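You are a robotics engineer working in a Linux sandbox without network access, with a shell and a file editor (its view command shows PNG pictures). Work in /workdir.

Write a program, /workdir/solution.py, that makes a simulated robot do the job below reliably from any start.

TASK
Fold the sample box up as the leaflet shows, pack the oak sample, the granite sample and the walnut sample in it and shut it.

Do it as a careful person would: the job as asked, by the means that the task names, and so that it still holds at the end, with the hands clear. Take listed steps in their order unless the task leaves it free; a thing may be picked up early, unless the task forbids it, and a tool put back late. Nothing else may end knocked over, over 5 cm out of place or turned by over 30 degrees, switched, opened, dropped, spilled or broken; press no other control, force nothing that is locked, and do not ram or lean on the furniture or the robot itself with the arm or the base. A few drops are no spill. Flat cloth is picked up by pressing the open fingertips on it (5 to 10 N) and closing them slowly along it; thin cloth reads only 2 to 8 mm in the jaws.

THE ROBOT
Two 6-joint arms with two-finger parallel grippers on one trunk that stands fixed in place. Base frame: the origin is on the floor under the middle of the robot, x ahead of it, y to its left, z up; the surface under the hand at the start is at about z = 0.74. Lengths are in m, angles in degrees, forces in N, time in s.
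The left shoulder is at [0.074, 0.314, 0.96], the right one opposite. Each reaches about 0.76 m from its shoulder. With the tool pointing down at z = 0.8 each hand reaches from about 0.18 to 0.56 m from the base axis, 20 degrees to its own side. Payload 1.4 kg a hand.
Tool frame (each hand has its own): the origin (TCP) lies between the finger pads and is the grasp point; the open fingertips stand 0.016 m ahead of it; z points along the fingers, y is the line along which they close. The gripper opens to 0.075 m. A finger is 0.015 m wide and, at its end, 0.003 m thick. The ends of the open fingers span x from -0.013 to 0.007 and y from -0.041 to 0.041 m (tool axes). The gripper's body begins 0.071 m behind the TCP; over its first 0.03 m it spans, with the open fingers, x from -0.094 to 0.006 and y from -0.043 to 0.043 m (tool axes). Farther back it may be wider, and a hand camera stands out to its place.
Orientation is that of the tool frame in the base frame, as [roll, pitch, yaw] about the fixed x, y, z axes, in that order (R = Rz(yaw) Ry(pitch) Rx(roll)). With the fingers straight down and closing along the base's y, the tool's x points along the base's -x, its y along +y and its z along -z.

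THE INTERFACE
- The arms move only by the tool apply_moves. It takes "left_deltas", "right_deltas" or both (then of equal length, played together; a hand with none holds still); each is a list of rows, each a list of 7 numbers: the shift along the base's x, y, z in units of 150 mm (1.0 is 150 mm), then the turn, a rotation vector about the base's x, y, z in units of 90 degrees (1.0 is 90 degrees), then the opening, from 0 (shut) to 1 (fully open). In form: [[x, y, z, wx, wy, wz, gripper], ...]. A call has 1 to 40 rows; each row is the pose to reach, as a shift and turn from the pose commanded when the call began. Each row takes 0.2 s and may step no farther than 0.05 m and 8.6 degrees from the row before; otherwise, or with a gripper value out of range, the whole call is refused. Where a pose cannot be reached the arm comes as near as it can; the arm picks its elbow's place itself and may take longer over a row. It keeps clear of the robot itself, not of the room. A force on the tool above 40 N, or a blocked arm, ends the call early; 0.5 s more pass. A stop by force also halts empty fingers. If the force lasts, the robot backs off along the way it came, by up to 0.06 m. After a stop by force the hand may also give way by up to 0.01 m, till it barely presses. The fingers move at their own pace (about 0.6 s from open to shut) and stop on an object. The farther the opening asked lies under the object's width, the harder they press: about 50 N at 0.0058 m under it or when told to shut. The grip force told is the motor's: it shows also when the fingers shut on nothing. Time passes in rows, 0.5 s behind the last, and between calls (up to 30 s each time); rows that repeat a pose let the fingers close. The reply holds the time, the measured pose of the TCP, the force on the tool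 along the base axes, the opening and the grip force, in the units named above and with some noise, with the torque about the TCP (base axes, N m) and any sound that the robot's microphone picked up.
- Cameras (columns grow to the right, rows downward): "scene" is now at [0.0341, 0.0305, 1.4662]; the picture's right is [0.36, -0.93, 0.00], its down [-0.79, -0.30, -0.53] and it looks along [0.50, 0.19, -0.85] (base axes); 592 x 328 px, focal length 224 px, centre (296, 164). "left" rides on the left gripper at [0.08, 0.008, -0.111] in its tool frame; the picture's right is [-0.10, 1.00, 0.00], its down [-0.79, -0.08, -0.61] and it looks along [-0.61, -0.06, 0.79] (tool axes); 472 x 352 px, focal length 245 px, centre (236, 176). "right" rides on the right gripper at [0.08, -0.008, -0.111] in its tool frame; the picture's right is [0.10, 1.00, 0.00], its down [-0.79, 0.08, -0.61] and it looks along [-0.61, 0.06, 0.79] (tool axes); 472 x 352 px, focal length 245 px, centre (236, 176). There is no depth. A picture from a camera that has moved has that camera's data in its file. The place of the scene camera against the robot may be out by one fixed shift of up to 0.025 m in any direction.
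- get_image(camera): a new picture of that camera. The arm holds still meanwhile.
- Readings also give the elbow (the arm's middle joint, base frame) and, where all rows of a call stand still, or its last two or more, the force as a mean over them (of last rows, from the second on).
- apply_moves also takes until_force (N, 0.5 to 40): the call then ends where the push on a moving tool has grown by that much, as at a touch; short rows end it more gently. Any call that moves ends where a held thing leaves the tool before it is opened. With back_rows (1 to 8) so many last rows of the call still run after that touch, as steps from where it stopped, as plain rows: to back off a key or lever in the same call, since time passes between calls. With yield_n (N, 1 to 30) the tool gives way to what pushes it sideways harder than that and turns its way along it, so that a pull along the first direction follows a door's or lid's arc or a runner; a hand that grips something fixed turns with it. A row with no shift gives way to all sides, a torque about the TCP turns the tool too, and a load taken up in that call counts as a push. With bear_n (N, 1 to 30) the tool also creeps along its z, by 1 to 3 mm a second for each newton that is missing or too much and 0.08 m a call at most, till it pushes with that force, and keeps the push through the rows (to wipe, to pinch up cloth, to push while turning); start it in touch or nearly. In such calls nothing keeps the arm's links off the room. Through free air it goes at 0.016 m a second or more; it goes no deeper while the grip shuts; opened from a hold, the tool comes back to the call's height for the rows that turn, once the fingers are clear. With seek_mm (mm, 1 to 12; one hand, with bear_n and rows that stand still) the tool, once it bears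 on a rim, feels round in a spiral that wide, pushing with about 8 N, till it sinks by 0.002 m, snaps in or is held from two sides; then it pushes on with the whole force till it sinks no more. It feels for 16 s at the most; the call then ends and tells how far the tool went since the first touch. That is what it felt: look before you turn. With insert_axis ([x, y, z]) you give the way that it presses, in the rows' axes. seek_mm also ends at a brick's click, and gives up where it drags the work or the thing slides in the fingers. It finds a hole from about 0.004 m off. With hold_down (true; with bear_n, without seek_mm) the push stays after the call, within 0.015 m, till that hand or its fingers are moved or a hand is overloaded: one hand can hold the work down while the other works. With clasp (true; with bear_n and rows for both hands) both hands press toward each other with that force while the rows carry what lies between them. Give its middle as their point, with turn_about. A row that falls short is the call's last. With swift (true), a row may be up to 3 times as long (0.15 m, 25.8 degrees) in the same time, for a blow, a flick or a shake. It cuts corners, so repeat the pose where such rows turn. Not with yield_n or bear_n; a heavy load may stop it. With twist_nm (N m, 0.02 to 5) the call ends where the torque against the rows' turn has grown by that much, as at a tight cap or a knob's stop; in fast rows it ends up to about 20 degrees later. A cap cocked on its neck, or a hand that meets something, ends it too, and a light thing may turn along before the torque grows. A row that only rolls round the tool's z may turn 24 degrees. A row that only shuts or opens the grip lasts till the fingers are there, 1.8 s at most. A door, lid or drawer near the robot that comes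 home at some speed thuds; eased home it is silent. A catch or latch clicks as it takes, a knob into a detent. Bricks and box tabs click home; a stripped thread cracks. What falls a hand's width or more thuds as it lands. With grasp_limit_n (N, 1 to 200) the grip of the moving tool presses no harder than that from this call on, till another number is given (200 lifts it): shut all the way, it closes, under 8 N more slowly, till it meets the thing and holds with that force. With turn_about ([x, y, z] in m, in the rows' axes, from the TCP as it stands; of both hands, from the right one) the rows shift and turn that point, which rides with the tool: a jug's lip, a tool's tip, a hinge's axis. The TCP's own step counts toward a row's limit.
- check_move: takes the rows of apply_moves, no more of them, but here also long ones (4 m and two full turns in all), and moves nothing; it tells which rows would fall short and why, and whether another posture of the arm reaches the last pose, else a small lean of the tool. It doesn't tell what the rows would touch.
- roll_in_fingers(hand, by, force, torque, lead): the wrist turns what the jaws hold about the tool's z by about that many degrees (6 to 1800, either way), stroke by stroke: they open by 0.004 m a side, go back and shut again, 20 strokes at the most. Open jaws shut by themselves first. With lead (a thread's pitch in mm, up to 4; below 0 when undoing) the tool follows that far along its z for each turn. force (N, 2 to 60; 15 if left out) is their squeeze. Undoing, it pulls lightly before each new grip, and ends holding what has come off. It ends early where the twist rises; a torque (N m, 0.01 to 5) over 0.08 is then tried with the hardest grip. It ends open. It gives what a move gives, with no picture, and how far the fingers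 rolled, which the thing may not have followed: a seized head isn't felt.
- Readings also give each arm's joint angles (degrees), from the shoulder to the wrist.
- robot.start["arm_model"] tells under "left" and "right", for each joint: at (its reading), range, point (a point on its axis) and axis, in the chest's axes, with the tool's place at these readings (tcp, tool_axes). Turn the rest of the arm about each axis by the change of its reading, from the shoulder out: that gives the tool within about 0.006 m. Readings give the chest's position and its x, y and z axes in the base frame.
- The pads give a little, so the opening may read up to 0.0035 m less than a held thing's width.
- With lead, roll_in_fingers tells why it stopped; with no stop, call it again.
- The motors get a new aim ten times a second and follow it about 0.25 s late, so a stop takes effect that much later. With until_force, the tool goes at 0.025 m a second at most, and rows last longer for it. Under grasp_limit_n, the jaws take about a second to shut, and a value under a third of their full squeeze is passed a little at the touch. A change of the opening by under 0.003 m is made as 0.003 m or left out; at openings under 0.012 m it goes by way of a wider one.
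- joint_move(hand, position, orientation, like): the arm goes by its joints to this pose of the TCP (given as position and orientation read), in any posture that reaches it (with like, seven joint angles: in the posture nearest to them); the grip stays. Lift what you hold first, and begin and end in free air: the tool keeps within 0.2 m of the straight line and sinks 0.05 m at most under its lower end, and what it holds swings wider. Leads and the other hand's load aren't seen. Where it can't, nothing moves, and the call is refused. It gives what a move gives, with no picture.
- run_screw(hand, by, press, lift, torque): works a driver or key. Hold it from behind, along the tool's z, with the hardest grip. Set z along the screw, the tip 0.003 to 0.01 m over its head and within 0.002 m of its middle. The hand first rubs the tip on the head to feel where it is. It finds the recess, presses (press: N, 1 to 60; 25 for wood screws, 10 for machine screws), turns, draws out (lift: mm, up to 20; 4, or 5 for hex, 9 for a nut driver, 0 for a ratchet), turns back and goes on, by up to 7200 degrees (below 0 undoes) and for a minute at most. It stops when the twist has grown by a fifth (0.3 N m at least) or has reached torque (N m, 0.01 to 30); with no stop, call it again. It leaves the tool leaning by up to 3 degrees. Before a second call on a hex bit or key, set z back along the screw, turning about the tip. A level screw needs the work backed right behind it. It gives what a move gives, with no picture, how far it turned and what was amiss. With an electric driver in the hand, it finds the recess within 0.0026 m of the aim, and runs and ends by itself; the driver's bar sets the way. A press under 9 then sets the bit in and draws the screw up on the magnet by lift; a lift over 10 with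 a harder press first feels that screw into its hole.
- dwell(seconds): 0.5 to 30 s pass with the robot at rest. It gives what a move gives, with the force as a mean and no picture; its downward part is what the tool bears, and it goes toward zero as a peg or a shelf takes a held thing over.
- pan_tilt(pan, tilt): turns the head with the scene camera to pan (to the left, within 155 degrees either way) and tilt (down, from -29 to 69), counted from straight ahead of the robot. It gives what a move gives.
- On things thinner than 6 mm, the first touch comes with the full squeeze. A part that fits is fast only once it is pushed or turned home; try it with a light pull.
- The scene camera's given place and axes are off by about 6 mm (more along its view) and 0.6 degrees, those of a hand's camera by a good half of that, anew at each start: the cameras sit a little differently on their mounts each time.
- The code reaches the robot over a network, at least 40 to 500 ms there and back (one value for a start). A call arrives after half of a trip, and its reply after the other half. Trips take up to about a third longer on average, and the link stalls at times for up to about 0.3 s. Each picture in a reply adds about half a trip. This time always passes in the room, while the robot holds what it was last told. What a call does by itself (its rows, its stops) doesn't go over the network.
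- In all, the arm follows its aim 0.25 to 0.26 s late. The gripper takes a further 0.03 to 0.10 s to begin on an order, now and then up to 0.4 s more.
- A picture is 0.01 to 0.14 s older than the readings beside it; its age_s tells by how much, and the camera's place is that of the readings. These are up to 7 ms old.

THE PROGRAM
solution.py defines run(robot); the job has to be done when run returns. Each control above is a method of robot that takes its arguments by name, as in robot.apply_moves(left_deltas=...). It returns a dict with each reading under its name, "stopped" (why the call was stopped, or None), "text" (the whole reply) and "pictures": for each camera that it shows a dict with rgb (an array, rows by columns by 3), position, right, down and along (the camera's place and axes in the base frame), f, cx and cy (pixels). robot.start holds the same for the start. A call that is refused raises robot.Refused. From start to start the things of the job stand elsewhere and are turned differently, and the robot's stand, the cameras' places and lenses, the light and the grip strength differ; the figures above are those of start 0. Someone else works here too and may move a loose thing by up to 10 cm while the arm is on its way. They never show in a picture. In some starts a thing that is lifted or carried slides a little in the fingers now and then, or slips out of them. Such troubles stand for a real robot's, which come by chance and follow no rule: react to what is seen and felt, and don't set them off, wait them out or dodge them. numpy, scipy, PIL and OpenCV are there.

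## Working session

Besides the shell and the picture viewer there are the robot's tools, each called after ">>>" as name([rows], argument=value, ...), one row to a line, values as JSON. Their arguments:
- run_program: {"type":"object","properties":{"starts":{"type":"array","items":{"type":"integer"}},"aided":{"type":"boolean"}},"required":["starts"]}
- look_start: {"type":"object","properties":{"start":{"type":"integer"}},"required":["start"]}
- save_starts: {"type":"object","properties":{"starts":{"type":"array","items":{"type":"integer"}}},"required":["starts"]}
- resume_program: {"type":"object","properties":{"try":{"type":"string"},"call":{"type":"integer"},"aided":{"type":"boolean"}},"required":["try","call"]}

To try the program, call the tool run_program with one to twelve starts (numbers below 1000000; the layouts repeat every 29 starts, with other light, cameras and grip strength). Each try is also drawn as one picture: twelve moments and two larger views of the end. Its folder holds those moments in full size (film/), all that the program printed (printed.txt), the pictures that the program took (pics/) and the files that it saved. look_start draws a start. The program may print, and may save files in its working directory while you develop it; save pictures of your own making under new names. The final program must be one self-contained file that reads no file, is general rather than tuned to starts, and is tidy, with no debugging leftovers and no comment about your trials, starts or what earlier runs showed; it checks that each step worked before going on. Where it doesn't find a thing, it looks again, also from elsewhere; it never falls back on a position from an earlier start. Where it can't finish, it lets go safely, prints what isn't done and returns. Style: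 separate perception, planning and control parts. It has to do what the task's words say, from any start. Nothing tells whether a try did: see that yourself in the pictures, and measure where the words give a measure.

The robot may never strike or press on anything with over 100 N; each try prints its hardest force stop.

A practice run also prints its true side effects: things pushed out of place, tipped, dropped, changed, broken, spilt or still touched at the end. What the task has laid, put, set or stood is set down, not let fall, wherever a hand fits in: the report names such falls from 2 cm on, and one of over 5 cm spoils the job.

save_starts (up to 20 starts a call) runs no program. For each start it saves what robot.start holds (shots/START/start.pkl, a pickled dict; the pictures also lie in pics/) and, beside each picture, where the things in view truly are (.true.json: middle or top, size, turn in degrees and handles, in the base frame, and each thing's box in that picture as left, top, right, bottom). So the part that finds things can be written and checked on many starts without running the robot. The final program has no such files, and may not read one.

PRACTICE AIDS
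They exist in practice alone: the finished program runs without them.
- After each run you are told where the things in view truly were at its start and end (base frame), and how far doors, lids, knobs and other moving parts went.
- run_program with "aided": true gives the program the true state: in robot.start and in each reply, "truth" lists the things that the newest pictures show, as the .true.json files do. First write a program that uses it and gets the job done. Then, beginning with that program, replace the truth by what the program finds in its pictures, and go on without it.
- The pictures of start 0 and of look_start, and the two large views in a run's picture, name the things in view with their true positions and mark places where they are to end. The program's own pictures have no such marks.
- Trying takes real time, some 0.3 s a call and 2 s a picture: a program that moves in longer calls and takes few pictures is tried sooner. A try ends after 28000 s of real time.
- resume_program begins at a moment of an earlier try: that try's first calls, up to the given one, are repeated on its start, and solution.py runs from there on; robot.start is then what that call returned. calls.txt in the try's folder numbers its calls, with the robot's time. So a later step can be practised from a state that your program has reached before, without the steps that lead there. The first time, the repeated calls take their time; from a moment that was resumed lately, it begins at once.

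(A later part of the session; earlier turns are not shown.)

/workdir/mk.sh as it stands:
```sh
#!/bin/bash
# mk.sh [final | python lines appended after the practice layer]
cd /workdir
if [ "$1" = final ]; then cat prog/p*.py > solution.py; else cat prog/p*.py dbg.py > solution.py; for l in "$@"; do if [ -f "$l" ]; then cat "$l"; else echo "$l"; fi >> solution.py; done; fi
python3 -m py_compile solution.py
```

```bash
cd /workdir; cat prog/p6_job.py dbg.py
```

```text
# ---------------------------------------------------------------------------------------------
# The job. Each step begins with what is known of the box, and looks at what it has done.
# ---------------------------------------------------------------------------------------------

ROLLED = {'front': 90, 'top': 90, 'inner': 90, ('side', 1): 91, ('side', -1): 91,
          ('front ear', 1): 90, ('front ear', -1): 90}


def sprung_back(top):
    """The angle at which a crease comes to rest after it has been bent to top."""
    return top * ramp(top, [90, 120, 160], [0.45, 0.52, 0.56])


class Job:
    def __init__(self, rig):
        self.rig, self.left, self.right = rig, rig.left, rig.right
        self.box, self.bench, self.holding = Box(None, {}), None, False

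    def steps(self):
        return [('finding the blank', self.get_ready),
                ('folding up the far side', self.fold_far_side),
                ('folding up the near side', self.fold_near_side),
                ('folding in the front ears', lambda: self.fold_ears('front ear')),
                ('rolling over the front wall', self.roll_front_wall),
                ('locking the front wall', self.lock_front_wall),
                ('folding in the back ears', lambda: self.fold_ears('back ear')),
                ('folding up the back wall', self.fold_back_wall),
                ('folding the wings and the tuck flap', self.fold_lid_flaps),
                ('setting the box out for packing', self.set_out)]

    # --- keeping track of the box ---

    def angle(self, name):
        return self.box.angles.get(name, 0)

    def headroom(self):
        """How high over the table the fingertips pass everything."""
        if self.box.pose is None:
            return 150
        return max(100, 45 + 1000 * (np.concatenate(corners(self.box))[:, 2].max() - TABLE))

    def park(self, *arms):
        for arm in arms:
            self.rig.park(arm, self.headroom())

    def search(self, unsure={}):
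        """Looks all over the table for the box, with the head."""
        self.let_go()
        self.park(*self.rig.arms)
        for pan, tilt in HEAD_VIEWS:
            self.rig.call('pan_tilt', pan=pan, tilt=tilt)
            picture = self.rig.picture()
            fit = track_box([picture], find_box(picture, self.box.angles, unsure), unsure, 12)
            if convincing(fit) and (self.bench or find_bench(picture)):
                self.box = fit.box
                return picture
        raise Trouble('the box is nowhere to be seen')

    def view(self, arm, point, bearing):
        plan = self.rig.choose(arm, survey_views(arm.chain, point, bearing), self.headroom())
        self.rig.travel(arm, plan[0].aims[0], self.headroom())
        return self.rig.picture(arm)

    def look(self, unsure={}, u=0, other=None):
        """Looks at the box, about the point u of its middle line, and measures the unsure angles.

        other is a second guess: changed angles and their unsure ranges.
        """
        for _ in range(2):
            point, yaw = apply(self.box.pose, [u / 1000, 0, 0]), heading(self.box.pose[:, 0])
            pictures = [self.view(self.right, point, yaw + by) for by in (90, 0)]
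            fits = [track_box(pictures, bent(self.box, angles), ranges)
                    for angles, ranges in [({}, unsure)] + [other] * bool(other)]
            fit = max(fits, key=lambda f: f.found * f.share)
            if convincing(fit):
                self.box = fit.box
                return
            self.search(unsure)
        raise Trouble('the box does not look as it should')

    def approach(self, arm, planner):
        """Brings the hand to the start of a plan, and makes sure that the box is still there."""
        sure = False
        for _ in range(4):
            plan = self.rig.choose(arm, planner(self.box), self.headroom())
            hover = plan[0].aims[0]
            self.rig.travel(arm, hover, max(self.headroom(), tip_height(hover) + 30))
            arm.trim()
            fit = refit_box([self.rig.picture(arm)], self.box, 2, (6, 4, 3, 2))
            if fit.share > 0.4 and apart(fit.box.pose, self.box.pose)[0] < 6:
                return moved(plan, fit.box.pose @ inverse(self.box.pose))
            if sure:
                return plan
            before = self.box.pose
            if arm is self.left:
                self.park(arm)
            self.look()
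            sure = apart(before, self.box.pose)[0] < 6
        raise Trouble('the box keeps moving')

    def work(self, planner):
        """Carries out a plan with the right hand, and tells whether it went to its end."""
        plan = self.approach(self.right, planner)
        try:
            self.rig.perform(self.right, plan)
        except Halted:
            self.rig.back_off(self.right)
            if self.holding:
                self.rig.move({self.left: [self.left.last.aim._replace(force=HOLD)]})
            return False
        return True

    # --- getting ready ---

    def calibrate(self, arm, point, slack):
        pictures = []
        for view in CALIBRATION_VIEWS[arm.name]:
            for plan in calibration_views(arm.chain, point, view):
                if arm.chain.follows([plan[0].aims[0].T], arm.last.q):
                    self.rig.travel(arm, plan[0].aims[0])
                    pictures.append(self.rig.picture(arm))
                    break
        self.park(arm)
        return calibrate_arm(arm.nominal, pictures, self.box, slack)

    def get_ready(self):
        """Finds the blank and the bench, and calibrates the right arm and the head on the blank."""
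        self.search()
        before = self.box.pose
        result = self.calibrate(self.right, before[:3, 3], 20)
        picture = self.search()
        if result is None or apart(before, self.box.pose)[0] > 8:
            raise Trouble('the right hand sees the blank unclearly')
        offsets, self.box = result
        self.right.correct(offsets)
        self.rig.head_error = picture.error(fit_camera(picture, self.box, 40).cameras[0])
        picture.correct(self.rig.head_error)
        self.bench = find_bench(picture)
        if self.bench is None:
            raise Trouble('the edges of the table are not seen')

    def calibrate_left(self):
        self.park(self.right)
        result = self.calibrate(self.left, apply(self.box.pose, [0.13, 0, 0]), 0.7)
        before = self.box.pose
        self.look()
        if result is None or apart(before, self.box.pose)[0] > 5:
            raise Trouble('the left hand sees the box unclearly')
        self.left.correct(result[0])

    # --- placing and holding the box ---

    def slide_to(self, goal, slack=15):
        for _ in range(4):
            distance, angle = apart(self.box.pose, goal)
            if distance < slack and angle < 6:
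                return
            self.let_go()
            if self.work(lambda box: slide_plans(box, goal)):
                self.box = Box(goal, self.box.angles)
            self.look()
        raise Trouble('the box does not slide to its place')

    def hold_lid(self):
        if self.left.mount is None:
            self.calibrate_left()
        if not self.holding:
            plan = self.approach(self.left, lambda box: hold_plans(self.left.chain, box))
            self.holding = True
            self.rig.perform(self.left, plan)

    def let_go(self):
        if self.holding:
            self.holding = False
            self.rig.move({self.left: [lifted(self.left.last.aim, h) for h in (0, 30)]}, 15)
            self.park(self.left)

    # --- folding ---

    def fold_flap(self, name, top, enough, middle, flip, u):
        """Overbends a flap, pass by pass, till it stays up far enough.

        middle is the place along its crease, flip the camera's side and u where to look.
        """
        for count in range(9):
            start = self.angle(name)
            if start >= enough:
                return
            pinch = Pinch(name, start, top, count % 3 if start < 9 else 0)
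            self.work(lambda box: pinch.plans(box, middle, flip))
            unsure = {name: (pinch.start - 6, max(start, sprung_back(pinch.top)) + 25)}
            if pinch.top > 90:
                unsure.update({ear: (-45, 10) for ear in NAMES if PANELS[ear].parent == name})
            self.look(unsure, u)
            if start > enough - 12:
                top += 2
        if self.angle(name) < enough - 4:
            raise Trouble('a flap does not stay up')

    def fold_far_side(self):
        """The side is first raised where the blank lies, to have a handle for sliding it."""
        self.fold_flap(('side', -1), 132, 56, 0, -1, 0)
        self.slide_to(place_for_sides(self.bench), 25)
        self.fold_flap(('side', -1), 157, 84, 0, -1, 0)

    def fold_near_side(self):
        self.slide_to(place_for_sides(self.bench), 25)
        self.fold_flap(('side', 1), 157, 84, 0, 1, 0)

    def fold_ears(self, kind):
        self.slide_to(place_for_walls(self.bench))
        self.hold_lid()
        for name in (kind, 1), (kind, -1):
            for top in (158, 162, 166, 170):
                start = self.angle(name)
                if start < 76:
                    self.work(lambda box: ear_plans(self.right.chain, box, name, top))
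                    self.look({name: (start - 10, 115), ('side', name[1]): (75, 100)},
                              40 if kind == 'back ear' else -40)
            if self.angle(name) < 76:
                raise Trouble('an ear does not stay in')

    def raise_front_wall(self):
        self.slide_to(place_for_walls(self.bench))
        self.hold_lid()
        for _ in range(3):
            if self.angle('top') + self.angle('inner') > 25:
                return
            self.work(lambda box: front_plans(box, raise_plan))
            self.box = bent(self.box, {'front': 45, 'top': 42, 'inner': 3})
            self.look({'front': (0, 66), 'top': (0, 66)}, -50, ({'top': 0}, {'front': (0, 66)}))
        raise Trouble('the front wall does not stay up')

    def roll_front_wall(self):
        self.raise_front_wall()
        self.rig.sounds = ''
        for _ in range(4):
            self.work(lambda box: front_plans(box, roll_plan))
            self.box = bent(self.box, {'front': 55, 'top': 45})
            self.look({'front': (36, 72), 'top': (21, 66), 'inner': (0, 75)}, -30, (ROLLED, {}))
            if self.angle('front') > 80:
                return
        raise Trouble('the inner wall does not stay in')

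    def lock_front_wall(self):
        self.hold_lid()
        for count, aside in enumerate((0, 0, 40, -40)):
            if count and 'click' not in self.rig.sounds:
                self.work(seat_plans)
            if 'click' not in self.rig.sounds:
                self.work(lambda box: click_plans(box, aside))
        self.look()
        if 'click' not in self.rig.sounds:
            raise Trouble('the tabs do not click home')

    def fold_back_wall(self):
        """Leaves the lid flat on the table, with the tray tipped up on the creased back wall."""
        self.let_go()
        for top in (92, 92, 96):
            if self.angle('floor') > 28:
                return
            self.work(lambda box: back_wall_plans(box, top))
            self.box = bent(self.box, {'floor': 40, 'back': 0})
            self.look({'floor': (0, 60)}, 110, ({'floor': 0, 'back': 40}, {'back': (0, 60)}))
        if self.angle('floor') <= 28:
            raise Trouble('the back wall does not stay up')

    def fold_lid_flaps(self):
        for s in (1, -1):
            self.fold_flap(('wing', s), 166, 90, 208, s, 200)
        self.fold_flap('tuck', 120, 55, 30, 1, 240)

    def set_out(self):
        """Sets the tray on its floor where both hands reach it."""
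        goal = place_for_packing(self.bench)
        for _ in range(4):
            distance, angle = apart(self.box.pose, goal)
            if distance < 22 and angle < 8 and self.angle('floor') < 4:
                return
            opening = self.angle('floor') + self.angle('back')
            if self.work(lambda box: carry_plans(box, goal)):
                self.box = Box(goal, self.box.angles)
            self.box = bent(self.box, {'floor': 0, 'back': opening})
            self.look({'back': (20, 60)}, 40, ({'floor': opening, 'back': 0}, {'floor': (20, 60)}))
        raise Trouble('the box does not stand where it should')

    # --- trouble ---

    def withdraw(self):
        """Lets go of everything and takes the hands away."""
        self.let_go()
        self.park(*self.rig.arms)

    def attempt(self, step):
        """Does a step. After trouble it clears the view, looks anew and tries again."""
        for left in (2, 1, 0):
            try:
                return step()
            except Trouble:
                if not left:
                    raise
                self.withdraw()
                if self.bench:
                    self.look()


def run(robot):
    job = Job(Rig(robot))
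    steps = job.steps()
    try:
        while steps:
            job.attempt(steps[0][1])
            del steps[0]
    except Trouble as trouble:
        print(f'Stopped because {trouble}. Not done: ' + ', '.join(what for what, _ in steps) + '.')
    try:
        job.withdraw()
    except Trouble as trouble:
        print(f'The hands are not parked, because {trouble}.')


# ===== practice layer (not part of the final program) =====
import pickle, sys, types, time, traceback
np.set_printoptions(precision=1, suppress=True, linewidth=200)
TRUE={'front':'front wall','top':'wall top','inner':'inner wall','back':'back wall','lid':'lid','tuck':'lid flap',**{(k,s):f"{'left' if s>0 else 'right'} {n}" for s in (1,-1) for k,n in (('side','side'),('front ear','front ear'),('back ear','back ear'),('wing','lid wing'))}}
SHORT={k:(k[:2].upper() if isinstance(k,str) else ''.join(w[0] for w in k[0].split()).upper()+'+-'[k[1]<0]) for k in NAMES}
D=dict(n=0,truth={},step=0,gauge=np.zeros(2),shown={});FILM=[];STATES={};JOB=[None];LOG=open('log.txt','w');T0=time.time()
COST={}
class Late(Exception): pass
LIMIT=[3000,700];RETRY=False
def say(*a,loud=False):
    print(f"[{D['n']}]",*a,file=LOG,flush=True)
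    if loud: print(f"[{D['n']}]",*a)
def wrapped(owner,name):
    def deco(f):
        old=owner[name] if isinstance(owner,dict) else getattr(owner,name)
        g=lambda *a,**k:f(old,*a,**k)
        if isinstance(owner,dict): owner[name]=g
        else: setattr(owner,name,g)
    return deco
class Saver(pickle.Pickler):
    def persistent_id(s,o):
        if o is JOB[0].rig.robot: return 'robot'
        if isinstance(o,type) and globals().get(o.__name__) is o and o.__module__ in (__name__,'collections'): return o.__name__
def checkpoint():
    import io
    b=io.BytesIO();Saver(b).dump(JOB[0]);STATES[D['n']]=(b.getvalue(),copy.deepcopy(D))
def flush():
    pickle.dump(STATES,open('states.pkl','wb'));pickle.dump(FILM,open('film.pkl','wb'))
@wrapped(Rig,'call')
def _(old,s,control,**k):
    D['n']+=1
    if time.time()-T0>LIMIT[0] or time.time()-D.get('t',time.time())>LIMIT[1]: raise Late()
    t1=time.time()
    try: r=old(s,control,**k)
    except Halted as e: say('REFUSED',e,loud=True);raise
    c=COST.setdefault(control,[0,0]);c[0]+=1;c[1]=round(c[1]+time.time()-t1,1)
    if control=='check_move' and 'short' in r['text']: say('check:',r['text'][:150])
    ex=[l for l in r['text'].split('\n') if l and not l.startswith(('left_','right_','chest','head pan','clock','stops so far','left joints','right joints'))]
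    if ex and control=='apply_moves': say('says:',' | '.join(ex)[:260],loud=bool(r['stopped']) or 'heard' in r['text'] or 'reach' in r['text'])
    if r.get('truth') and control=='get_image': D['truth'].update({t['name']:t for t in r['truth']})
    if control=='get_image': FILM.append(dict(n=D['n'],cam=k['camera'],raw=r['pictures'][k['camera']],truth=r.get('truth')))
    return r
@wrapped(Rig,'picture')
def _(old,s,arm=None):
    p=old(s,arm);b=JOB[0].box
    FILM[-1].update(T=p.T.copy(),grey=p.grey,hands=[(a.T,a.width/1000,a.joints) for a in s.arms],box=(b.pose,dict(b.angles)),q=getattr(p,'q',None),mount=getattr(p,'mount',None),gauge=D['gauge'],step=D['step'])
    return p
def place(arm):
    B=JOB[0].box.pose
    if B is None: return ''
    return f"{arm.name[0]} tip {np.round(apply(inverse(B)@arm.T,[0,0,.016])*1000).astype(int)} err {np.round(B[:3,:3].T@(arm.T-arm.last.aim.T)[:3,3]*1000).astype(int)} {np.degrees(B[:3,:3].T@unspin(arm.T[:3,:3]@arm.last.aim.T[:3,:3].T)).round().astype(int)} F {np.round(B[:3,:3].T@arm.load[:3]).astype(int)} w{arm.width:.0f}/{arm.last.aim.width:.0f}"
def truths():
    out=''
    for k,n in TRUE.items():
        t=D['truth'].get('sample box '+n)
        if t and abs(t['now']-D['shown'].get(k,0))>1.4: D['shown'][k]=t['now'];out+=f" {SHORT[k]}={t['now']:.0f}"
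    return out
PEEK=[]
@wrapped(Rig,'perform')
def _(old,s,arm,plan):
    for st in plan:
        old(s,arm,[st])
        if st.aims:
            if D['step'] in PEEK: s.picture()
            say('   ',place(arm),truths() if D['step'] in PEEK else '')
def versus(box):
    t=D['truth'].get('sample box');out=f"at {box.pose[0,3]:.3f} {box.pose[1,3]:.3f} {heading(box.pose[:,0]):.0f}"
    if t:
        c=apply(frame(box,'floor'),[0,0,.0015])
        out+=f" off {(c[:2]-t['centre'][:2]-D['gauge'])*1000} {wrap(2*(heading(box.pose[:,0])-t['yaw']-90))/2:.1f} t{t['tilt']}"
    for k,n in TRUE.items():
        e=box.angles.get(k,0)+(box.angles.get('floor',0) if k=='back' else 0);t=D['truth'].get('sample box '+n)
        if t and (abs(t['now']-e)>4 or abs(t['now']-D['shown'].get(k,0))>2): D['shown'][k]=t['now'];out+=f" {SHORT[k]} {e:.0f}/{t['now']:.0f}"
        elif not t and abs(e-D['shown'].get(k,0))>2: D['shown'][k]=e;out+=f" {SHORT[k]} {e:.0f}"
    return out
@wrapped(globals(),'track_box')
def _(old,pictures,box,unsure={},reach=120):
    t=time.time();f=old(pictures,box,unsure,reach);FILM[-1].setdefault('tracks',[]).append(dict(count=len(pictures),box=tuple(box),unsure=unsure,reach=reach,got=tuple(f.box)))
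    say(f'  track {f.found} {f.share:.2f} {time.time()-t:.1f}s');return f
@wrapped(globals(),'refit_box')
def _(old,pictures,box,slack,*a,**k):
    f=old(pictures,box,slack,*a,**k)
    if slack==2: say(f'  hover {f.found} {f.share:.2f} {offset(inverse(box.pose)@f.box.pose)[[0,1,5]]}')
    return f
@wrapped(globals(),'calibrate_arm')
def _(old,*a):
    r=old(*a);say('calibration',len(a[1]),r and r[0],loud=r is None);return r
@wrapped(Job,'look')
def _(old,s,*a,**k):
    old(s,*a,**k);say('look',versus(s.box));checkpoint()
@wrapped(Rig,'back_off')
def _(old,s,arm):
    D['halts']=D.get('halts',0)+1;old(s,arm)
    if D['halts']>=HALTS: D['halts']=0;raise Late()
HALTS=3
@wrapped(Job,'search')
def _(old,s,*a,**k):
    r=old(s,*a,**k);say('search',versus(s.box),loud=D['step']>0);return r
@wrapped(Pinch,'__init__')
def _(old,s,*a):
    old(s,*a);say(f'pinch {s.name} {s.start:.0f}->{s.top:.0f} anchor {s.anchor:.0f}')
@wrapped(Job,'get_ready')
def _(old,s):
    old(s);t=D['truth'].get('sample box')
    if t: D['gauge']=s.box.pose[:2,3]-t['centre'][:2]
    say('bench',np.round(np.array(s.bench)*1000),'gauge',D['gauge']*1000,'head',s.rig.head_error[0]*1000)
def noted(step):
    def f():
        try: return step()
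        except Trouble as e:
            say('TROUBLE',e,[f'{x.name}:{x.lineno}' for x in traceback.extract_tb(e.__traceback__) if x.name not in ('_','<lambda>','f')][:6],loud=True);raise
    return f
STOP=99;EXTRA=None
def run(robot):
    if robot.start['clock']>0:
        import io
        _,n,states=min(pickle.load(open('/workdir/resume.pkl','rb')),key=lambda e:abs(e[0]-robot.start['clock']));STATES.update({k:v for k,v in states.items() if k<=n});blob,d=states[n];D.update(d);D['t']=time.time()
        class Loader(pickle.Unpickler):
            def persistent_load(s,i): return robot if i=='robot' else globals()[i]
        job=JOB[0]=Loader(io.BytesIO(blob)).load()
    else: job=JOB[0]=Job(Rig(robot))
    steps=job.steps();marks=[]
    try:
        while D['step']<min(len(steps),STOP):
            D['t']=time.time();checkpoint();say('STEP',D['step'],steps[D['step']][0],f'{time.time()-T0:.0f}s');marks.append(f"{D['step']}@{D['n']}")
            f=noted(steps[D['step']][1]);job.attempt(f) if RETRY else f();D['step']+=1
        checkpoint()
        D['t']=time.time()
        if EXTRA: EXTRA(job)
        job.withdraw();say('DONE',loud=True)
    except Trouble as e: say('GAVE UP in',D['step'],e,loud=True)
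    except Late: say('LATE in',D['step'],loud=True)
    finally: flush();say(COST);print(' '.join(marks),f'{time.time()-T0:.0f}s')
```

```bash
cd /workdir; cat prog/p2_see.py; sed -n 100,135p prog/p4_plan.py
```

```text
# ---------------------------------------------------------------------------------------------
# Perception
# ---------------------------------------------------------------------------------------------

class Picture:
    """A picture with its camera, its colours measured against grey, and what the arms hide."""

    def __init__(self, shot, grey=None):
        self.f, self.centre = shot['f'], np.array([shot['cx'], shot['cy']]) - 0.5
        self.T = from_axes(shot['position'], [shot['right'], shot['down'], shot['along']])
        self.spread = np.array([1.2] * 3 + [0.2] * 3)
        rgb = cv2.GaussianBlur(shot['rgb'].astype('f4'), (0, 0), 0.7) + 3
        self.light = np.log(rgb.mean(2))
        colour = np.log(rgb[..., :1] / rgb[..., 1:])
        if grey is None:
            bright = colour[self.light > np.percentile(self.light, 40)]
            low, high = np.percentile(bright[:, 1], [10, 35])
            grey = bright[(bright[:, 1] >= low) & (bright[:, 1] <= high)].mean(0)
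        self.grey = grey
        self.red, self.warm = (colour - grey).transpose(2, 0, 1).copy()
        self.brown = np.maximum(self.warm - 5.5 * np.maximum(self.red - 0.4, 0), -0.1)
        self.free = np.ones_like(self.light)

    def error(self, true_camera):
        """The camera's shift in the base frame and its turn on its mount."""
        return true_camera[:3, 3] - self.T[:3, 3], self.T[:3, :3].T @ true_camera[:3, :3]

    def correct(self, error):
        self.T = pose(error[0]) @ self.T @ pose(R=error[1])
        self.spread = np.array([2] * 3 + [0.2] * 3)

    def pixels(self, points):
        """Pixels of points given in the camera's frame."""
        return points[..., :2] / np.maximum(points[..., 2:], 0.01) * self.f + self.centre

    def rays(self, pixels):
        return np.c_[(pixels - self.centre) / self.f, np.ones(len(pixels))]

    def cover(self, image, points, value, grow=0):
        """Paints the convex hull of points of the base frame into an image of this size."""
        points = apply(inverse(self.T), points)
        if points[:, 2].max() > 0.02:
            hull = cv2.convexHull(np.round(self.pixels(points).clip(-9e3, 9e3)).astype('i4'))
            cv2.fillConvexPoly(image, hull, value)
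            if grow:
                cv2.polylines(image, [hull], True, value, 2 * grow)

    def card(self):
        """1 where the colour is that of card, -1 where it is not, 0 where the view is barred."""
        return np.clip((self.brown - 0.26) / 0.12, -1, 1) * self.free

    def overhead(self, image, xs, ys, z=TABLE):
        """An image of this size resampled on a level grid; 0 outside the view."""
        grid = np.stack([*np.meshgrid(xs, ys, indexing='ij'), np.full((len(xs), len(ys)), z)], -1)
        at = self.pixels(apply(inverse(self.T), grid)).clip(-9e3, 9e3).astype('f4')
        return cv2.remap(image.astype('f4'), at[..., 0], at[..., 1], cv2.INTER_LINEAR)


def read(image, pixels):
    return map_coordinates(image, [pixels[..., 1], pixels[..., 0]], order=1, mode='nearest')


def span(middle, half, step):
    return middle + step * np.arange(-round(half / step), round(half / step) + 1)


# --- the bench ---

Bench = namedtuple('Bench', 'front right shirt')


def find_bench(picture):
    """The x of the table's front edge, the y of its right edge and of the shirt's right edge."""
    step = 0.004
    xs, ys = span(0.45, 0.4, step), span(-0.15, 0.65, step)
    orange = picture.overhead((picture.red > 0.5) * picture.free, xs, ys, TABLE + 0.015) > 0.5
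    count, labels, stats, _ = cv2.connectedComponentsWithStats(orange.astype('u1'))
    if count < 2 or stats[1:, 4].max() * step ** 2 < 0.02:
        return None
    rows, columns = np.nonzero(labels == 1 + stats[1:, 4].argmax())
    shirt, near = ys[int(np.percentile(columns, 1))], int(np.percentile(rows, 1))
    light, warm, free = (picture.overhead(image, xs, ys)
                         for image in (picture.light, picture.warm, picture.free))
    bare = (free > 0.99) & (warm < 0.2)

    def first_edge(axis, start, rows):
        """The first line of the grid below start along which bare table meets the dark."""
        def beside(image, by):
            return np.roll(image, -by, axis)[rows]

        known = beside(bare, 2) & (beside(free, -2) > 0.99)
        dark = (known & (beside(light, 2) - beside(light, -2) > 0.15)).sum(1 - axis)
        lines = np.nonzero((dark * step > 0.12) & (dark > 0.4 * known.sum(1 - axis)))[0]
        lines = lines[(lines < start) & (lines > 3)]
        return int(np.median(lines[lines > lines.max() - 5])) if len(lines) else None

    front = first_edge(0, near + 3, slice(None))
    right = first_edge(1, np.searchsorted(ys, shirt - 0.3), slice(near, None))
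    return None if front is None or right is None else Bench(xs[front], ys[right], shirt)


# --- the box ---

def make_rim():
    """Points along the panels' edges: place, direction, panel and whether on its own crease."""
    def on_crease(ends, panel):
        return np.abs(np.cross(ends - panel.about, panel.axis)).max() < 0.2

    rows = []
    for i, (name, panel) in enumerate(PANELS.items()):
        points = OUTLINES[i] * 1000
        for ends in np.stack([points, np.roll(points, -1, 0)], 1):
            if not any(on_crease(ends, p) for p in PANELS.values() if p.parent == name):
                way = ends[1] - ends[0]
                count = int(np.linalg.norm(way) // 5)
                rows += [[*(ends[0] + way * (k + 0.5) / count) / 1000, *unit(way), i,
                          on_crease(ends, panel)] for k in range(count)]
    rows = np.array(rows)
    return rows[:, :3] * [1, 1, 0], rows[:, 3:6], rows[:, 6].astype(int), rows[:, 7] > 0


RIM_POINT, RIM_WAY, RIM_PANEL, RIM_CREASE = make_rim()
ALL_PANELS = np.ones(len(NAMES), bool)
Edges = namedtuple('Edges', 'pixel normal point panel bare')
Fit = namedtuple('Fit', 'box cameras doubt found share')


def depths(placed, rays):
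    """How far along each ray each panel lies; infinite where the ray misses it."""
    out = np.full((len(placed), len(rays)), np.inf)
    for i, T in enumerate(placed):
        origin, ways = -T[:3, 3] @ T[:3, :3], rays @ T[:3, :3]
        t = (CARD / 2000 - origin[2]) / np.where(np.abs(ways[:, 2]) < 1e-9, 1e-9, ways[:, 2])
        hit = (origin + t[:, None] * ways)[:, None] - OUTLINES[i]
        side = np.roll(OUTLINES[i], -1, 0) - OUTLINES[i]
        inside = (hit[..., 0] * side[:, 1] >= hit[..., 1] * side[:, 0]).all(1) & (t > 0)
        out[i, inside] = t[inside]
    return out


def visible_edges(picture, camera, box, panels):
    """The rim points of the chosen panels that stand out against what lies behind them."""
    placed = inverse(camera) @ frames(box)
    folded = np.array([abs(box.angles.get(name, 0)) > 30 for name in NAMES])
    chosen = panels[RIM_PANEL] & (folded[RIM_PANEL] | ~RIM_CREASE)
    panel = RIM_PANEL[chosen]
    R = placed[panel, :3, :3]
    point = np.einsum('nij,nj->ni', R, RIM_POINT[chosen]) + placed[panel, :3, 3]
    way, face = np.einsum('nij,nj->ni', R, RIM_WAY[chosen]), R[:, :, 2]
    across = np.cross(point, way)
    across *= np.where((across * np.cross(face, way)).sum(1) < 0, -1, 1)[:, None]
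    point = point + face * np.where((across * face).sum(1) > 0, 0.003, 0.0007)[:, None]
    normal = across[:, :2] / np.linalg.norm(across[:, :2], axis=1)[:, None]
    pixel = picture.pixels(point)
    ok = (point[:, 2] > 0.03) & (np.abs(pixel - picture.centre) < picture.centre - 5).all(1)
    ok &= read(picture.free, pixel) > 0.99
    pixel, normal, point, panel = pixel[ok], normal[ok], point[ok], panel[ok]
    before, behind = depths(placed, point), depths(placed, picture.rays(pixel + 4 * normal))
    before[panel, np.arange(len(panel))] = np.inf
    ok = (before.min(0) > 0.985) & (np.abs(behind - point[:, 2]).min(0) > 0.008)
    return Edges(pixel[ok], normal[ok], point[ok], panel[ok], np.isinf(behind.min(0))[ok])


def contrast(picture, edges, steps):
    """How well an edge shows at so many pixels beside each point: 1 is just enough."""
    normal = edges.normal[:, None]
    at = edges.pixel[:, None] + steps[:, None] * normal
    inside, outside = at - 1.3 * normal, at + 1.3 * normal
    colour = (read(picture.brown, inside) - read(picture.brown, outside)) / 0.12
    shade = np.abs(read(picture.light, inside) - read(picture.light, outside)) / 0.1
    return np.where(edges.bare[:, None], colour, shade) * (read(picture.free, at) > 0.99)


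def misses(picture, edges, reach):
    """How many pixels beside each point the edge is seen, and whether one is seen."""
    steps = np.arange(-reach - 0.5, reach + 0.6, 0.5)
    strength = contrast(picture, edges, steps)
    best = (np.minimum(strength, 4) * (1 - 0.4 * (steps / reach) ** 2)).argmax(1)
    best = np.clip(best, 1, len(steps) - 2)
    a, b, c = (strength[np.arange(len(best)), best + k] for k in (-1, 0, 1))
    fraction = np.clip(0.5 * (a - c) / np.minimum(a - 2 * b + c, -1e-6), -1.5, 1.5)
    return steps[best] + 0.5 * fraction, (b > 1) & (a > 0) & (c > 0)


def fit_edges(pictures, box, loose, slack, reaches, panels=ALL_PANELS):
    """Fits the box's pose, its angles and the cameras to the edges seen.

    slack tells how far the pose may be out, loose the same for the angles that may be.
    """
    first_camera = 6 + len(NAMES)
    spread = np.r_[slack, [loose.get(name, 1e-3) for name in NAMES],
                   np.ravel([p.spread for p in pictures])]
    x = np.zeros(len(spread))

    def unpack():
        angles = {name: box.angles.get(name, 0) + d for name, d in zip(NAMES, x[6:])}
        cameras = [p.T @ nudge(d) for p, d in zip(pictures, x[first_camera:].reshape(-1, 6))]
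        return Box(box.pose @ nudge(x[:6]), angles), cameras

    for reach in reaches:
        now, cameras = unpack()
        rows, wanted, trust, tried = [], [], [], 0
        for j, (picture, camera) in enumerate(zip(pictures, cameras)):
            placed, root = inverse(camera) @ frames(now), inverse(camera) @ now.pose
            edges = visible_edges(picture, camera, now, panels)
            miss, seen = misses(picture, edges, reach)
            P, n = edges.point, edges.normal
            g = np.c_[n, -(n * P[:, :2]).sum(1) / P[:, 2]] * picture.f / P[:, 2:]
            J = np.zeros((len(P), len(x)))
            J[:, :3] = g @ root[:3, :3] / 1000
            J[:, 3:6] = np.radians(np.cross(P - root[:3, 3], g) @ root[:3, :3])
            for i, (T, panel) in enumerate(zip(placed, PANELS.values())):
                moment = np.cross(P - apply(T, np.array(panel.about) / 1000), g)
                J[:, 6 + i] = np.radians(moment @ T[:3, :3] @ panel.axis) * MOVES_WITH[edges.panel, i]
            column = first_camera + 6 * j
            J[:, column:column + 6] = -np.c_[g / 1000, np.radians(np.cross(P, g))]
            rows.append(J[seen])
            wanted.append(miss[seen])
            trust.append(np.where(edges.bare, 1, 0.4)[seen])
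            tried += len(P)
        J, miss, trust = map(np.concatenate, (rows, wanted, trust))
        change = np.zeros(len(x))
        for _ in range(6):
            left = miss - J @ change
            weight = trust / (1 + (left / max(0.5, reach / 5)) ** 2) / max(0.7, reach / 2) ** 2
            H = J.T @ (weight[:, None] * J) + np.diag(spread ** -2.0)
            change = np.linalg.solve(H, J.T @ (weight * miss) - x / spread ** 2)
        x = x + change
    found = int((np.abs(left) < 1.2).sum())
    return Fit(*unpack(), np.linalg.inv(H), found, found / max(tried, 1))


def match_outline(pictures, box, reach, yaws, unsure={}):
    """Slides and turns the box's silhouette over the table to where card is seen.

    unsure gives the range of angles that are not known; what these panels sweep is left out.
    """
    step, half = 0.004, 0.36
    x, y = box.pose[:2, 3]
    xs, ys = span(x, half + reach / 1000, step), span(y, half + reach / 1000, step)
    seen = [p.overhead(p.card(), xs, ys) for p in pictures]
    moved = MOVES_WITH[:, [name in unsure for name in NAMES]].any(1)
    firm = list(itertools.compress(corners(box), ~moved))
    swept = [points for name, (low, high) in unsure.items() for angle in np.linspace(low, high, 5)
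             for points in itertools.compress(corners(bent(box, {name: angle})), moved)]
    size = 2 * round(half / step) + 1
    moves = (xs - x)[size // 2:-(size // 2)]
    cost = 2000 * (moves[:, None] ** 2 + moves ** 2)

    def shadow(polygons, turned, eye):
        image = np.zeros((size, size), 'u1')
        for points in polygons:
            rays = apply(turned, points) - eye
            ground = eye + rays * (TABLE - eye[2]) / np.minimum(rays[:, 2:], -0.02)
            cells = (ground[:, 1::-1] - [y, x]) / step + size // 2
            cv2.fillConvexPoly(image, np.round(cells * 16).astype('i4'), 1, shift=4)
        return image

    best = (-np.inf, box.pose)
    for yaw in yaws:
        turned, score = box.pose @ turn(Z, yaw) @ inverse(box.pose), -cost
        for picture, card in zip(pictures, seen):
            eye = picture.T[:3, 3]
            inside = shadow(firm, turned, eye)
            fringe = cv2.dilate(inside, np.ones((9, 9))) > inside | shadow(swept, turned, eye)
            score = score + cv2.matchTemplate(card, inside.astype('f4') - fringe, cv2.TM_CCORR)
        i, j = np.unravel_index(score.argmax(), score.shape)
        if score[i, j] > best[0]:
            best = (score[i, j], pose([moves[i], moves[j], 0]) @ turned @ box.pose)
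    return Box(best[1], box.angles)


def agreement(pictures, box, hinge):
    """How well the panels that move with a hinge agree with the edges and the card seen."""
    placed, score = frames(box), 0
    for picture in pictures:
        edges = visible_edges(picture, picture.T, box, MOVES_WITH[:, NAMES.index(hinge)])
        strength = contrast(picture, edges, np.arange(-1.5, 1.6, 0.75)).max(1, initial=0)
        score += (np.clip(strength, 0, 2) - 0.8).sum()
        covered = np.zeros_like(picture.light)
        for T, outline in zip(placed, OUTLINES):
            picture.cover(covered, apply(T, outline), 1)
        score += (covered * picture.card()).sum() / 25
    return score


def refit_box(pictures, box, slack, reaches, unsure=(), panels=ALL_PANELS):
    """Fits the box, standing on the table, to the edges near where they are expected."""
    loose = {name: 1.5 for name in NAMES if abs(box.angles.get(name, 0)) > 8}
    loose.update(dict.fromkeys(unsure, 6))
    fit = fit_edges(pictures, box, loose, [slack, slack, 0.3, 0.1, 0.1, slack / 3], reaches, panels)
    level = on_table(*fit.box.pose[:2, 3], heading(fit.box.pose[:, 0]))
    return fit._replace(box=Box(level, fit.box.angles))


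def track_box(pictures, box, unsure={}, reach=120):
    """Finds the box anew near where it was, and the unsure angles within their ranges."""
    firm = ~MOVES_WITH[:, [name in unsure for name in NAMES]].any(1)
    box = match_outline(pictures, box, reach, span(0, reach / 4, 3), unsure)
    box = match_outline(pictures, box, 12, span(0, 2, 1), unsure)
    box = refit_box(pictures, box, 6, (8, 5, 3), panels=firm).box
    for hinge, (low, high) in unsure.items():
        angles = np.arange(low, high + 1, 1.5 if hinge in ('floor', 'back', 'lid') else 3)
        scores = [agreement(pictures, bent(box, {hinge: angle}), hinge) for angle in angles]
        box = bent(box, {hinge: angles[np.argmax(scores)]})
    return refit_box(pictures, box, 6, (4, 3, 2, 2), unsure)


def convincing(fit):
    return fit.found > 50 and fit.share > 0.5


def find_box(picture, angles, unsure={}):
    """Searches the whole table for the box."""
    box = Box(on_table(0.45, -0.2), angles)
    return match_outline([picture], box, 300, range(0, 360, 4), unsure)


# --- calibration ---

ARM_SPREAD = np.r_[0.7, 0.7, 1, 2.5, 2.5, 2.5, [5] * 3, [0.4] * 3, [3.5] * 3, [0.4] * 3]


def fit_camera(picture, box, reach):
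    """Where a camera truly is, from its view of the box."""
    picture = copy.copy(picture)
    for slide, yaws in ((reach, span(0, 9, 3)), (12, span(0, 2, 1))):
        seen = match_outline([picture], box, slide, yaws)
        picture.T = box.pose @ inverse(seen.pose) @ picture.T
    picture.spread = np.array([20] * 3 + [4] * 3)
    return fit_edges([picture], box, {}, [1e-3] * 6, (20, 12, 8, 5, 3, 2, 2))


def find_finger_ends(pictures):
    """The pixels of the two open fingertips, which stay put while the background changes."""
    image = np.exp(np.percentile([p.light for p in pictures], 70, axis=0)).astype('f4')
    half, zoom, ends = 20, 6, []
    for near in pictures[0].pixels(apply(inverse(pictures[0].mount), FINGER_ENDS)):
        window = np.array([[1 / zoom, 0, near[0] - half], [0, 1 / zoom, near[1] - half]])
        patch = cv2.warpAffine(image, window, (2 * half * zoom,) * 2,
                               flags=cv2.WARP_INVERSE_MAP | cv2.INTER_CUBIC)
        dark = patch < (np.median(patch[:6 * zoom]) + np.percentile(patch[-5 * zoom:], 15)) / 2
        labels = cv2.connectedComponents(dark.astype('u1'))[1]
        rows, columns = np.nonzero(labels == np.bincount(labels[-1], dark[-1]).argmax())
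        end = columns[rows <= rows.min() + 2 * zoom].mean(), rows.min()
        ends.append(np.array(end) / zoom + near - half)
    return np.array(ends)


def calibrate_arm(chain, pictures, box, slack):
    """Offsets of the joints, the stand and the camera, from the hand's pictures of the box.

    Returns them with the box as the corrected arm sees it, or None if the pictures disagree.
    """
    views = []
    for picture in pictures:
        fit = fit_camera(picture, box, 80)
        if convincing(fit):
            doubt = fit.doubt[-6:, -6:] + np.diag([0.7] * 3 + [0.15] * 3) ** 2
            views.append((picture, inverse(box.pose) @ fit.cameras[0],
                          np.linalg.cholesky(np.linalg.inv(doubt)).T))
    if len(views) < 5:
        return None
    ends, first = find_finger_ends(pictures), pictures[0]
    spread = np.r_[ARM_SPREAD, slack, slack, slack / 5]

    def placed(x):
        return box.pose @ nudge([x[18], x[19], 0, 0, 0, x[20]])

    def residuals(x):
        arm, mount = chain.corrected(x), nudge(x[12:18])
        cameras = [weight @ offset(inverse(arm.forward(p.q)[0] @ p.mount @ mount) @ placed(x) @ seen)
                   for p, seen, weight in views]
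        fingers = first.pixels(apply(inverse(first.mount @ mount), FINGER_ENDS)) - ends
        return np.r_[np.ravel(cameras), fingers.ravel() / 0.4, x / spread]

    best = least_squares(residuals, np.zeros(21), loss='soft_l1', f_scale=2)
    errors = np.sqrt((best.fun[:6 * len(views)].reshape(-1, 6) ** 2).mean(1))
    if (errors < 2.5).sum() < max(5, 0.7 * len(views)):
        return None
    return best.x[:18], Box(placed(best.x), box.angles)



# --- folding a flap that hangs on a panel on the table ---

class Pinch:
    """Folds a flap by closing the jaws across its crease.

    One finger is the anchor: it presses the panel on the table. The other catches the flap's edge
    and drives it up and over, while the hand leans so that the edge does not have to slide. At
    last the driving fingertip bears on the flap's face, as far from the crease as it can.
    """
    MOST_LEAN = 32

    def __init__(self, name, start, wanted, dip=0):
        panel = PANELS[name]
        self.name, self.dip, self.flat = name, dip, start < 9
        self.start = 0 if self.flat else start
        self.outward = np.cross(Z, panel.axis)
        self.width = max((np.array(panel.outline) - panel.about[:2]) @ self.outward[:2])
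        self.anchor = min(70 - 3 * self.flat - self.width * cos(self.start), 67)
        self.top = next((a for a in np.arange(self.start, wanted) if self.barred(a)), wanted)

    def edge(self, angle, inset=0):
        """Where the flap's edge, or a point inside it, lies from the anchor's tip."""
        along = self.width - inset
        return np.array([self.anchor + along * cos(angle) + 1.5 * sin(angle),
                         along * sin(angle) - 1.5 - 1.5 * cos(angle)])

    def sticking_lean(self, angle):
        edge, depth = self.edge(min(angle, 125)), max(self.edge(self.start)[1], 0)
        return heading(edge) - np.degrees(np.arcsin(depth / np.linalg.norm(edge))) - self.dip

    def lean(self, angle):
        bearing = min(heading(self.edge(max(angle, 120), 8)), self.MOST_LEAN)
        least = ramp(angle, [0, 30, max(70, self.start), 120], [-10, 0, 0, bearing])
        return np.clip(self.sticking_lean(angle), least, bearing)
```

```bash
cd /workdir; ./mk.sh "PEEK=[4,5];STOP=6"; echo ok
```

```text
ok
```

>>> resume_program(try="074_start17", call=335, aided=true)

```text
start 17: the program ran to its end; ended at 768 s after 131 calls; force stops 1, the hardest at 40 N; side effects: none; picture: runs/077_start17/film.png
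truly, at the start (base frame, m): sample box middle [0.45, -0.129, 0.741], turned -120.0 degrees; oak sample middle [0.626, 0.289, 0.758], turned 178.0 degrees; sample box inside top [0.452, -0.13, 0.743], turned -120.0 degrees; granite sample middle [0.622, 0.183, 0.758], turned 178.0 degrees; walnut sample middle [0.619, 0.077, 0.758], turned 178.0 degrees; sample box wall top middle [0.339, -0.064, 0.741], turned to -0.0 degrees (shut 90.0, open 0.0); sample box front wall middle [0.363, -0.078, 0.741], turned to -0.0 degrees (shut 90.0, open 0.0); sample box inner wall middle [0.315, -0.05, 0.741], turned to -0.0 degrees (shut 90.0, open 0.0); sample box right front ear middle [0.298, -0.186, 0.741], turned to -0.0 degrees (shut 90.0, open 0.0); sample box right side middle [0.387, -0.238, 0.741], turned to 0.0 degrees (shut 90.0, open 0.0); sample box left front ear middle [0.426, 0.031, 0.741], turned to -0.0 degrees (shut 90.0, open 0.0); orange work t-shirt middle [0.437, 0.223, 0.751], its own corners (two of the hem, then the upper outer ends) [[0.391, 0.38, 0.749], [0.483, 0.38, 0.75], [0.537, 0.278, 0.75], [0.336, 0.278, 0.75]], the middle of its top edge [0.437, 0.406, 0.742], 28% lying open; sample box left side middle [0.514, -0.02, 0.741], turned to 0.0 degrees (shut 90.0, open 0.0); sample box back wall middle [0.538, -0.18, 0.741], turned to -0.0 degrees (shut 90.0, open 0.0); sample box right back ear middle [0.474, -0.289, 0.741], turned to 0.0 degrees (shut 90.0, open 0.0); sample box left back ear middle [0.601, -0.071, 0.741], turned to 0.0 degrees (shut 90.0, open 0.0)
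truly, at the end (base frame, m): sample box middle [0.4, -0.29, 0.742], turned -1.0 degrees; oak sample middle [0.626, 0.289, 0.758], turned 178.0 degrees; sample box inside top [0.4, -0.288, 0.743], turned -1.0 degrees; granite sample middle [0.622, 0.183, 0.758], turned 178.0 degrees; walnut sample middle [0.619, 0.077, 0.758], turned 178.0 degrees; sample box wall top middle [0.399, -0.364, 0.791], turned to 80.0 degrees (shut 90.0, open 0.0); sample box front wall middle [0.399, -0.367, 0.766], turned to 89.5 degrees (shut 90.0, open 0.0); sample box inner wall middle [0.399, -0.36, 0.768], turned to 99.0 degrees (shut 90.0, open 0.0); sample box left side middle [0.298, -0.288, 0.767], turned to 88.7 degrees (shut 90.0, open 0.0); orange work t-shirt middle [0.437, 0.223, 0.751], its own corners (two of the hem, then the upper outer ends) [[0.391, 0.38, 0.749], [0.483, 0.38, 0.75], [0.537, 0.278, 0.75], [0.336, 0.278, 0.75]], the middle of its top edge [0.437, 0.406, 0.742], 28% lying open; sample box left back ear middle [0.296, -0.188, 0.767], turned to -8.5 degrees (shut 90.0, open 0.0); sample box right side middle [0.502, -0.292, 0.767], turned to 88.7 degrees (shut 90.0, open 0.0); sample box back wall middle [0.402, -0.189, 0.742], turned to -1.1 degrees (shut 90.0, open 0.0); sample box right back ear middle [0.508, -0.192, 0.767], turned to -8.8 degrees (shut 90.0, open 0.0); sample box lid flap middle [0.405, -0.001, 0.742], turned to 1.3 degrees (shut 90.0, open 0.0); sample board middle [0.622, 0.183, 0.744], turned 178.0 degrees
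truly, parts that move: sample box wall top turns from 90 (shut) to 0 (open) degrees: -0 at the start, -0.8 to 98.7 on the way, 80 at the end; sample box front wall turns from 90 (shut) to 0 (open) degrees: -0 at the start, -0.1 to 103.8 on the way, 89.5 at the end; sample box inner wall turns from 90 (shut) to 0 (open) degrees: -0 at the start, -1 to 108.5 on the way, 99 at the end; sample box right front ear turns from 90 (shut) to 0 (open) degrees: -0 at the start, -0 to 134.6 on the way, 88.8 at the end; sample box right side turns from 90 (shut) to 0 (open) degrees: 0 at the start, 0 to 91.4 on the way, 88.7 at the end; sample box left front ear turns from 90 (shut) to 0 (open) degrees: -0 at the start, -0 to 133.8 on the way, 99.1 at the end; sample box left side turns from 90 (shut) to 0 (open) degrees: 0 at the start, 0 to 91.4 on the way, 88.7 at the end; sample box back wall turns from 90 (shut) to 0 (open) degrees: -0 at the start, -2.4 to 0.5 on the way, -1.1 at the end
[343] says: stopped in row 14 (right hand): the held thing left the tool; the commanded pose is now the measured one
[390] says: stopped in row 8 (right hand): the force on the tool passed its limit at 40 N (the readings are from after the stop); the commanded pose is now the measured one
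[445] says: heard: click, click
[466] DONE
4@335 5@456 353s
```

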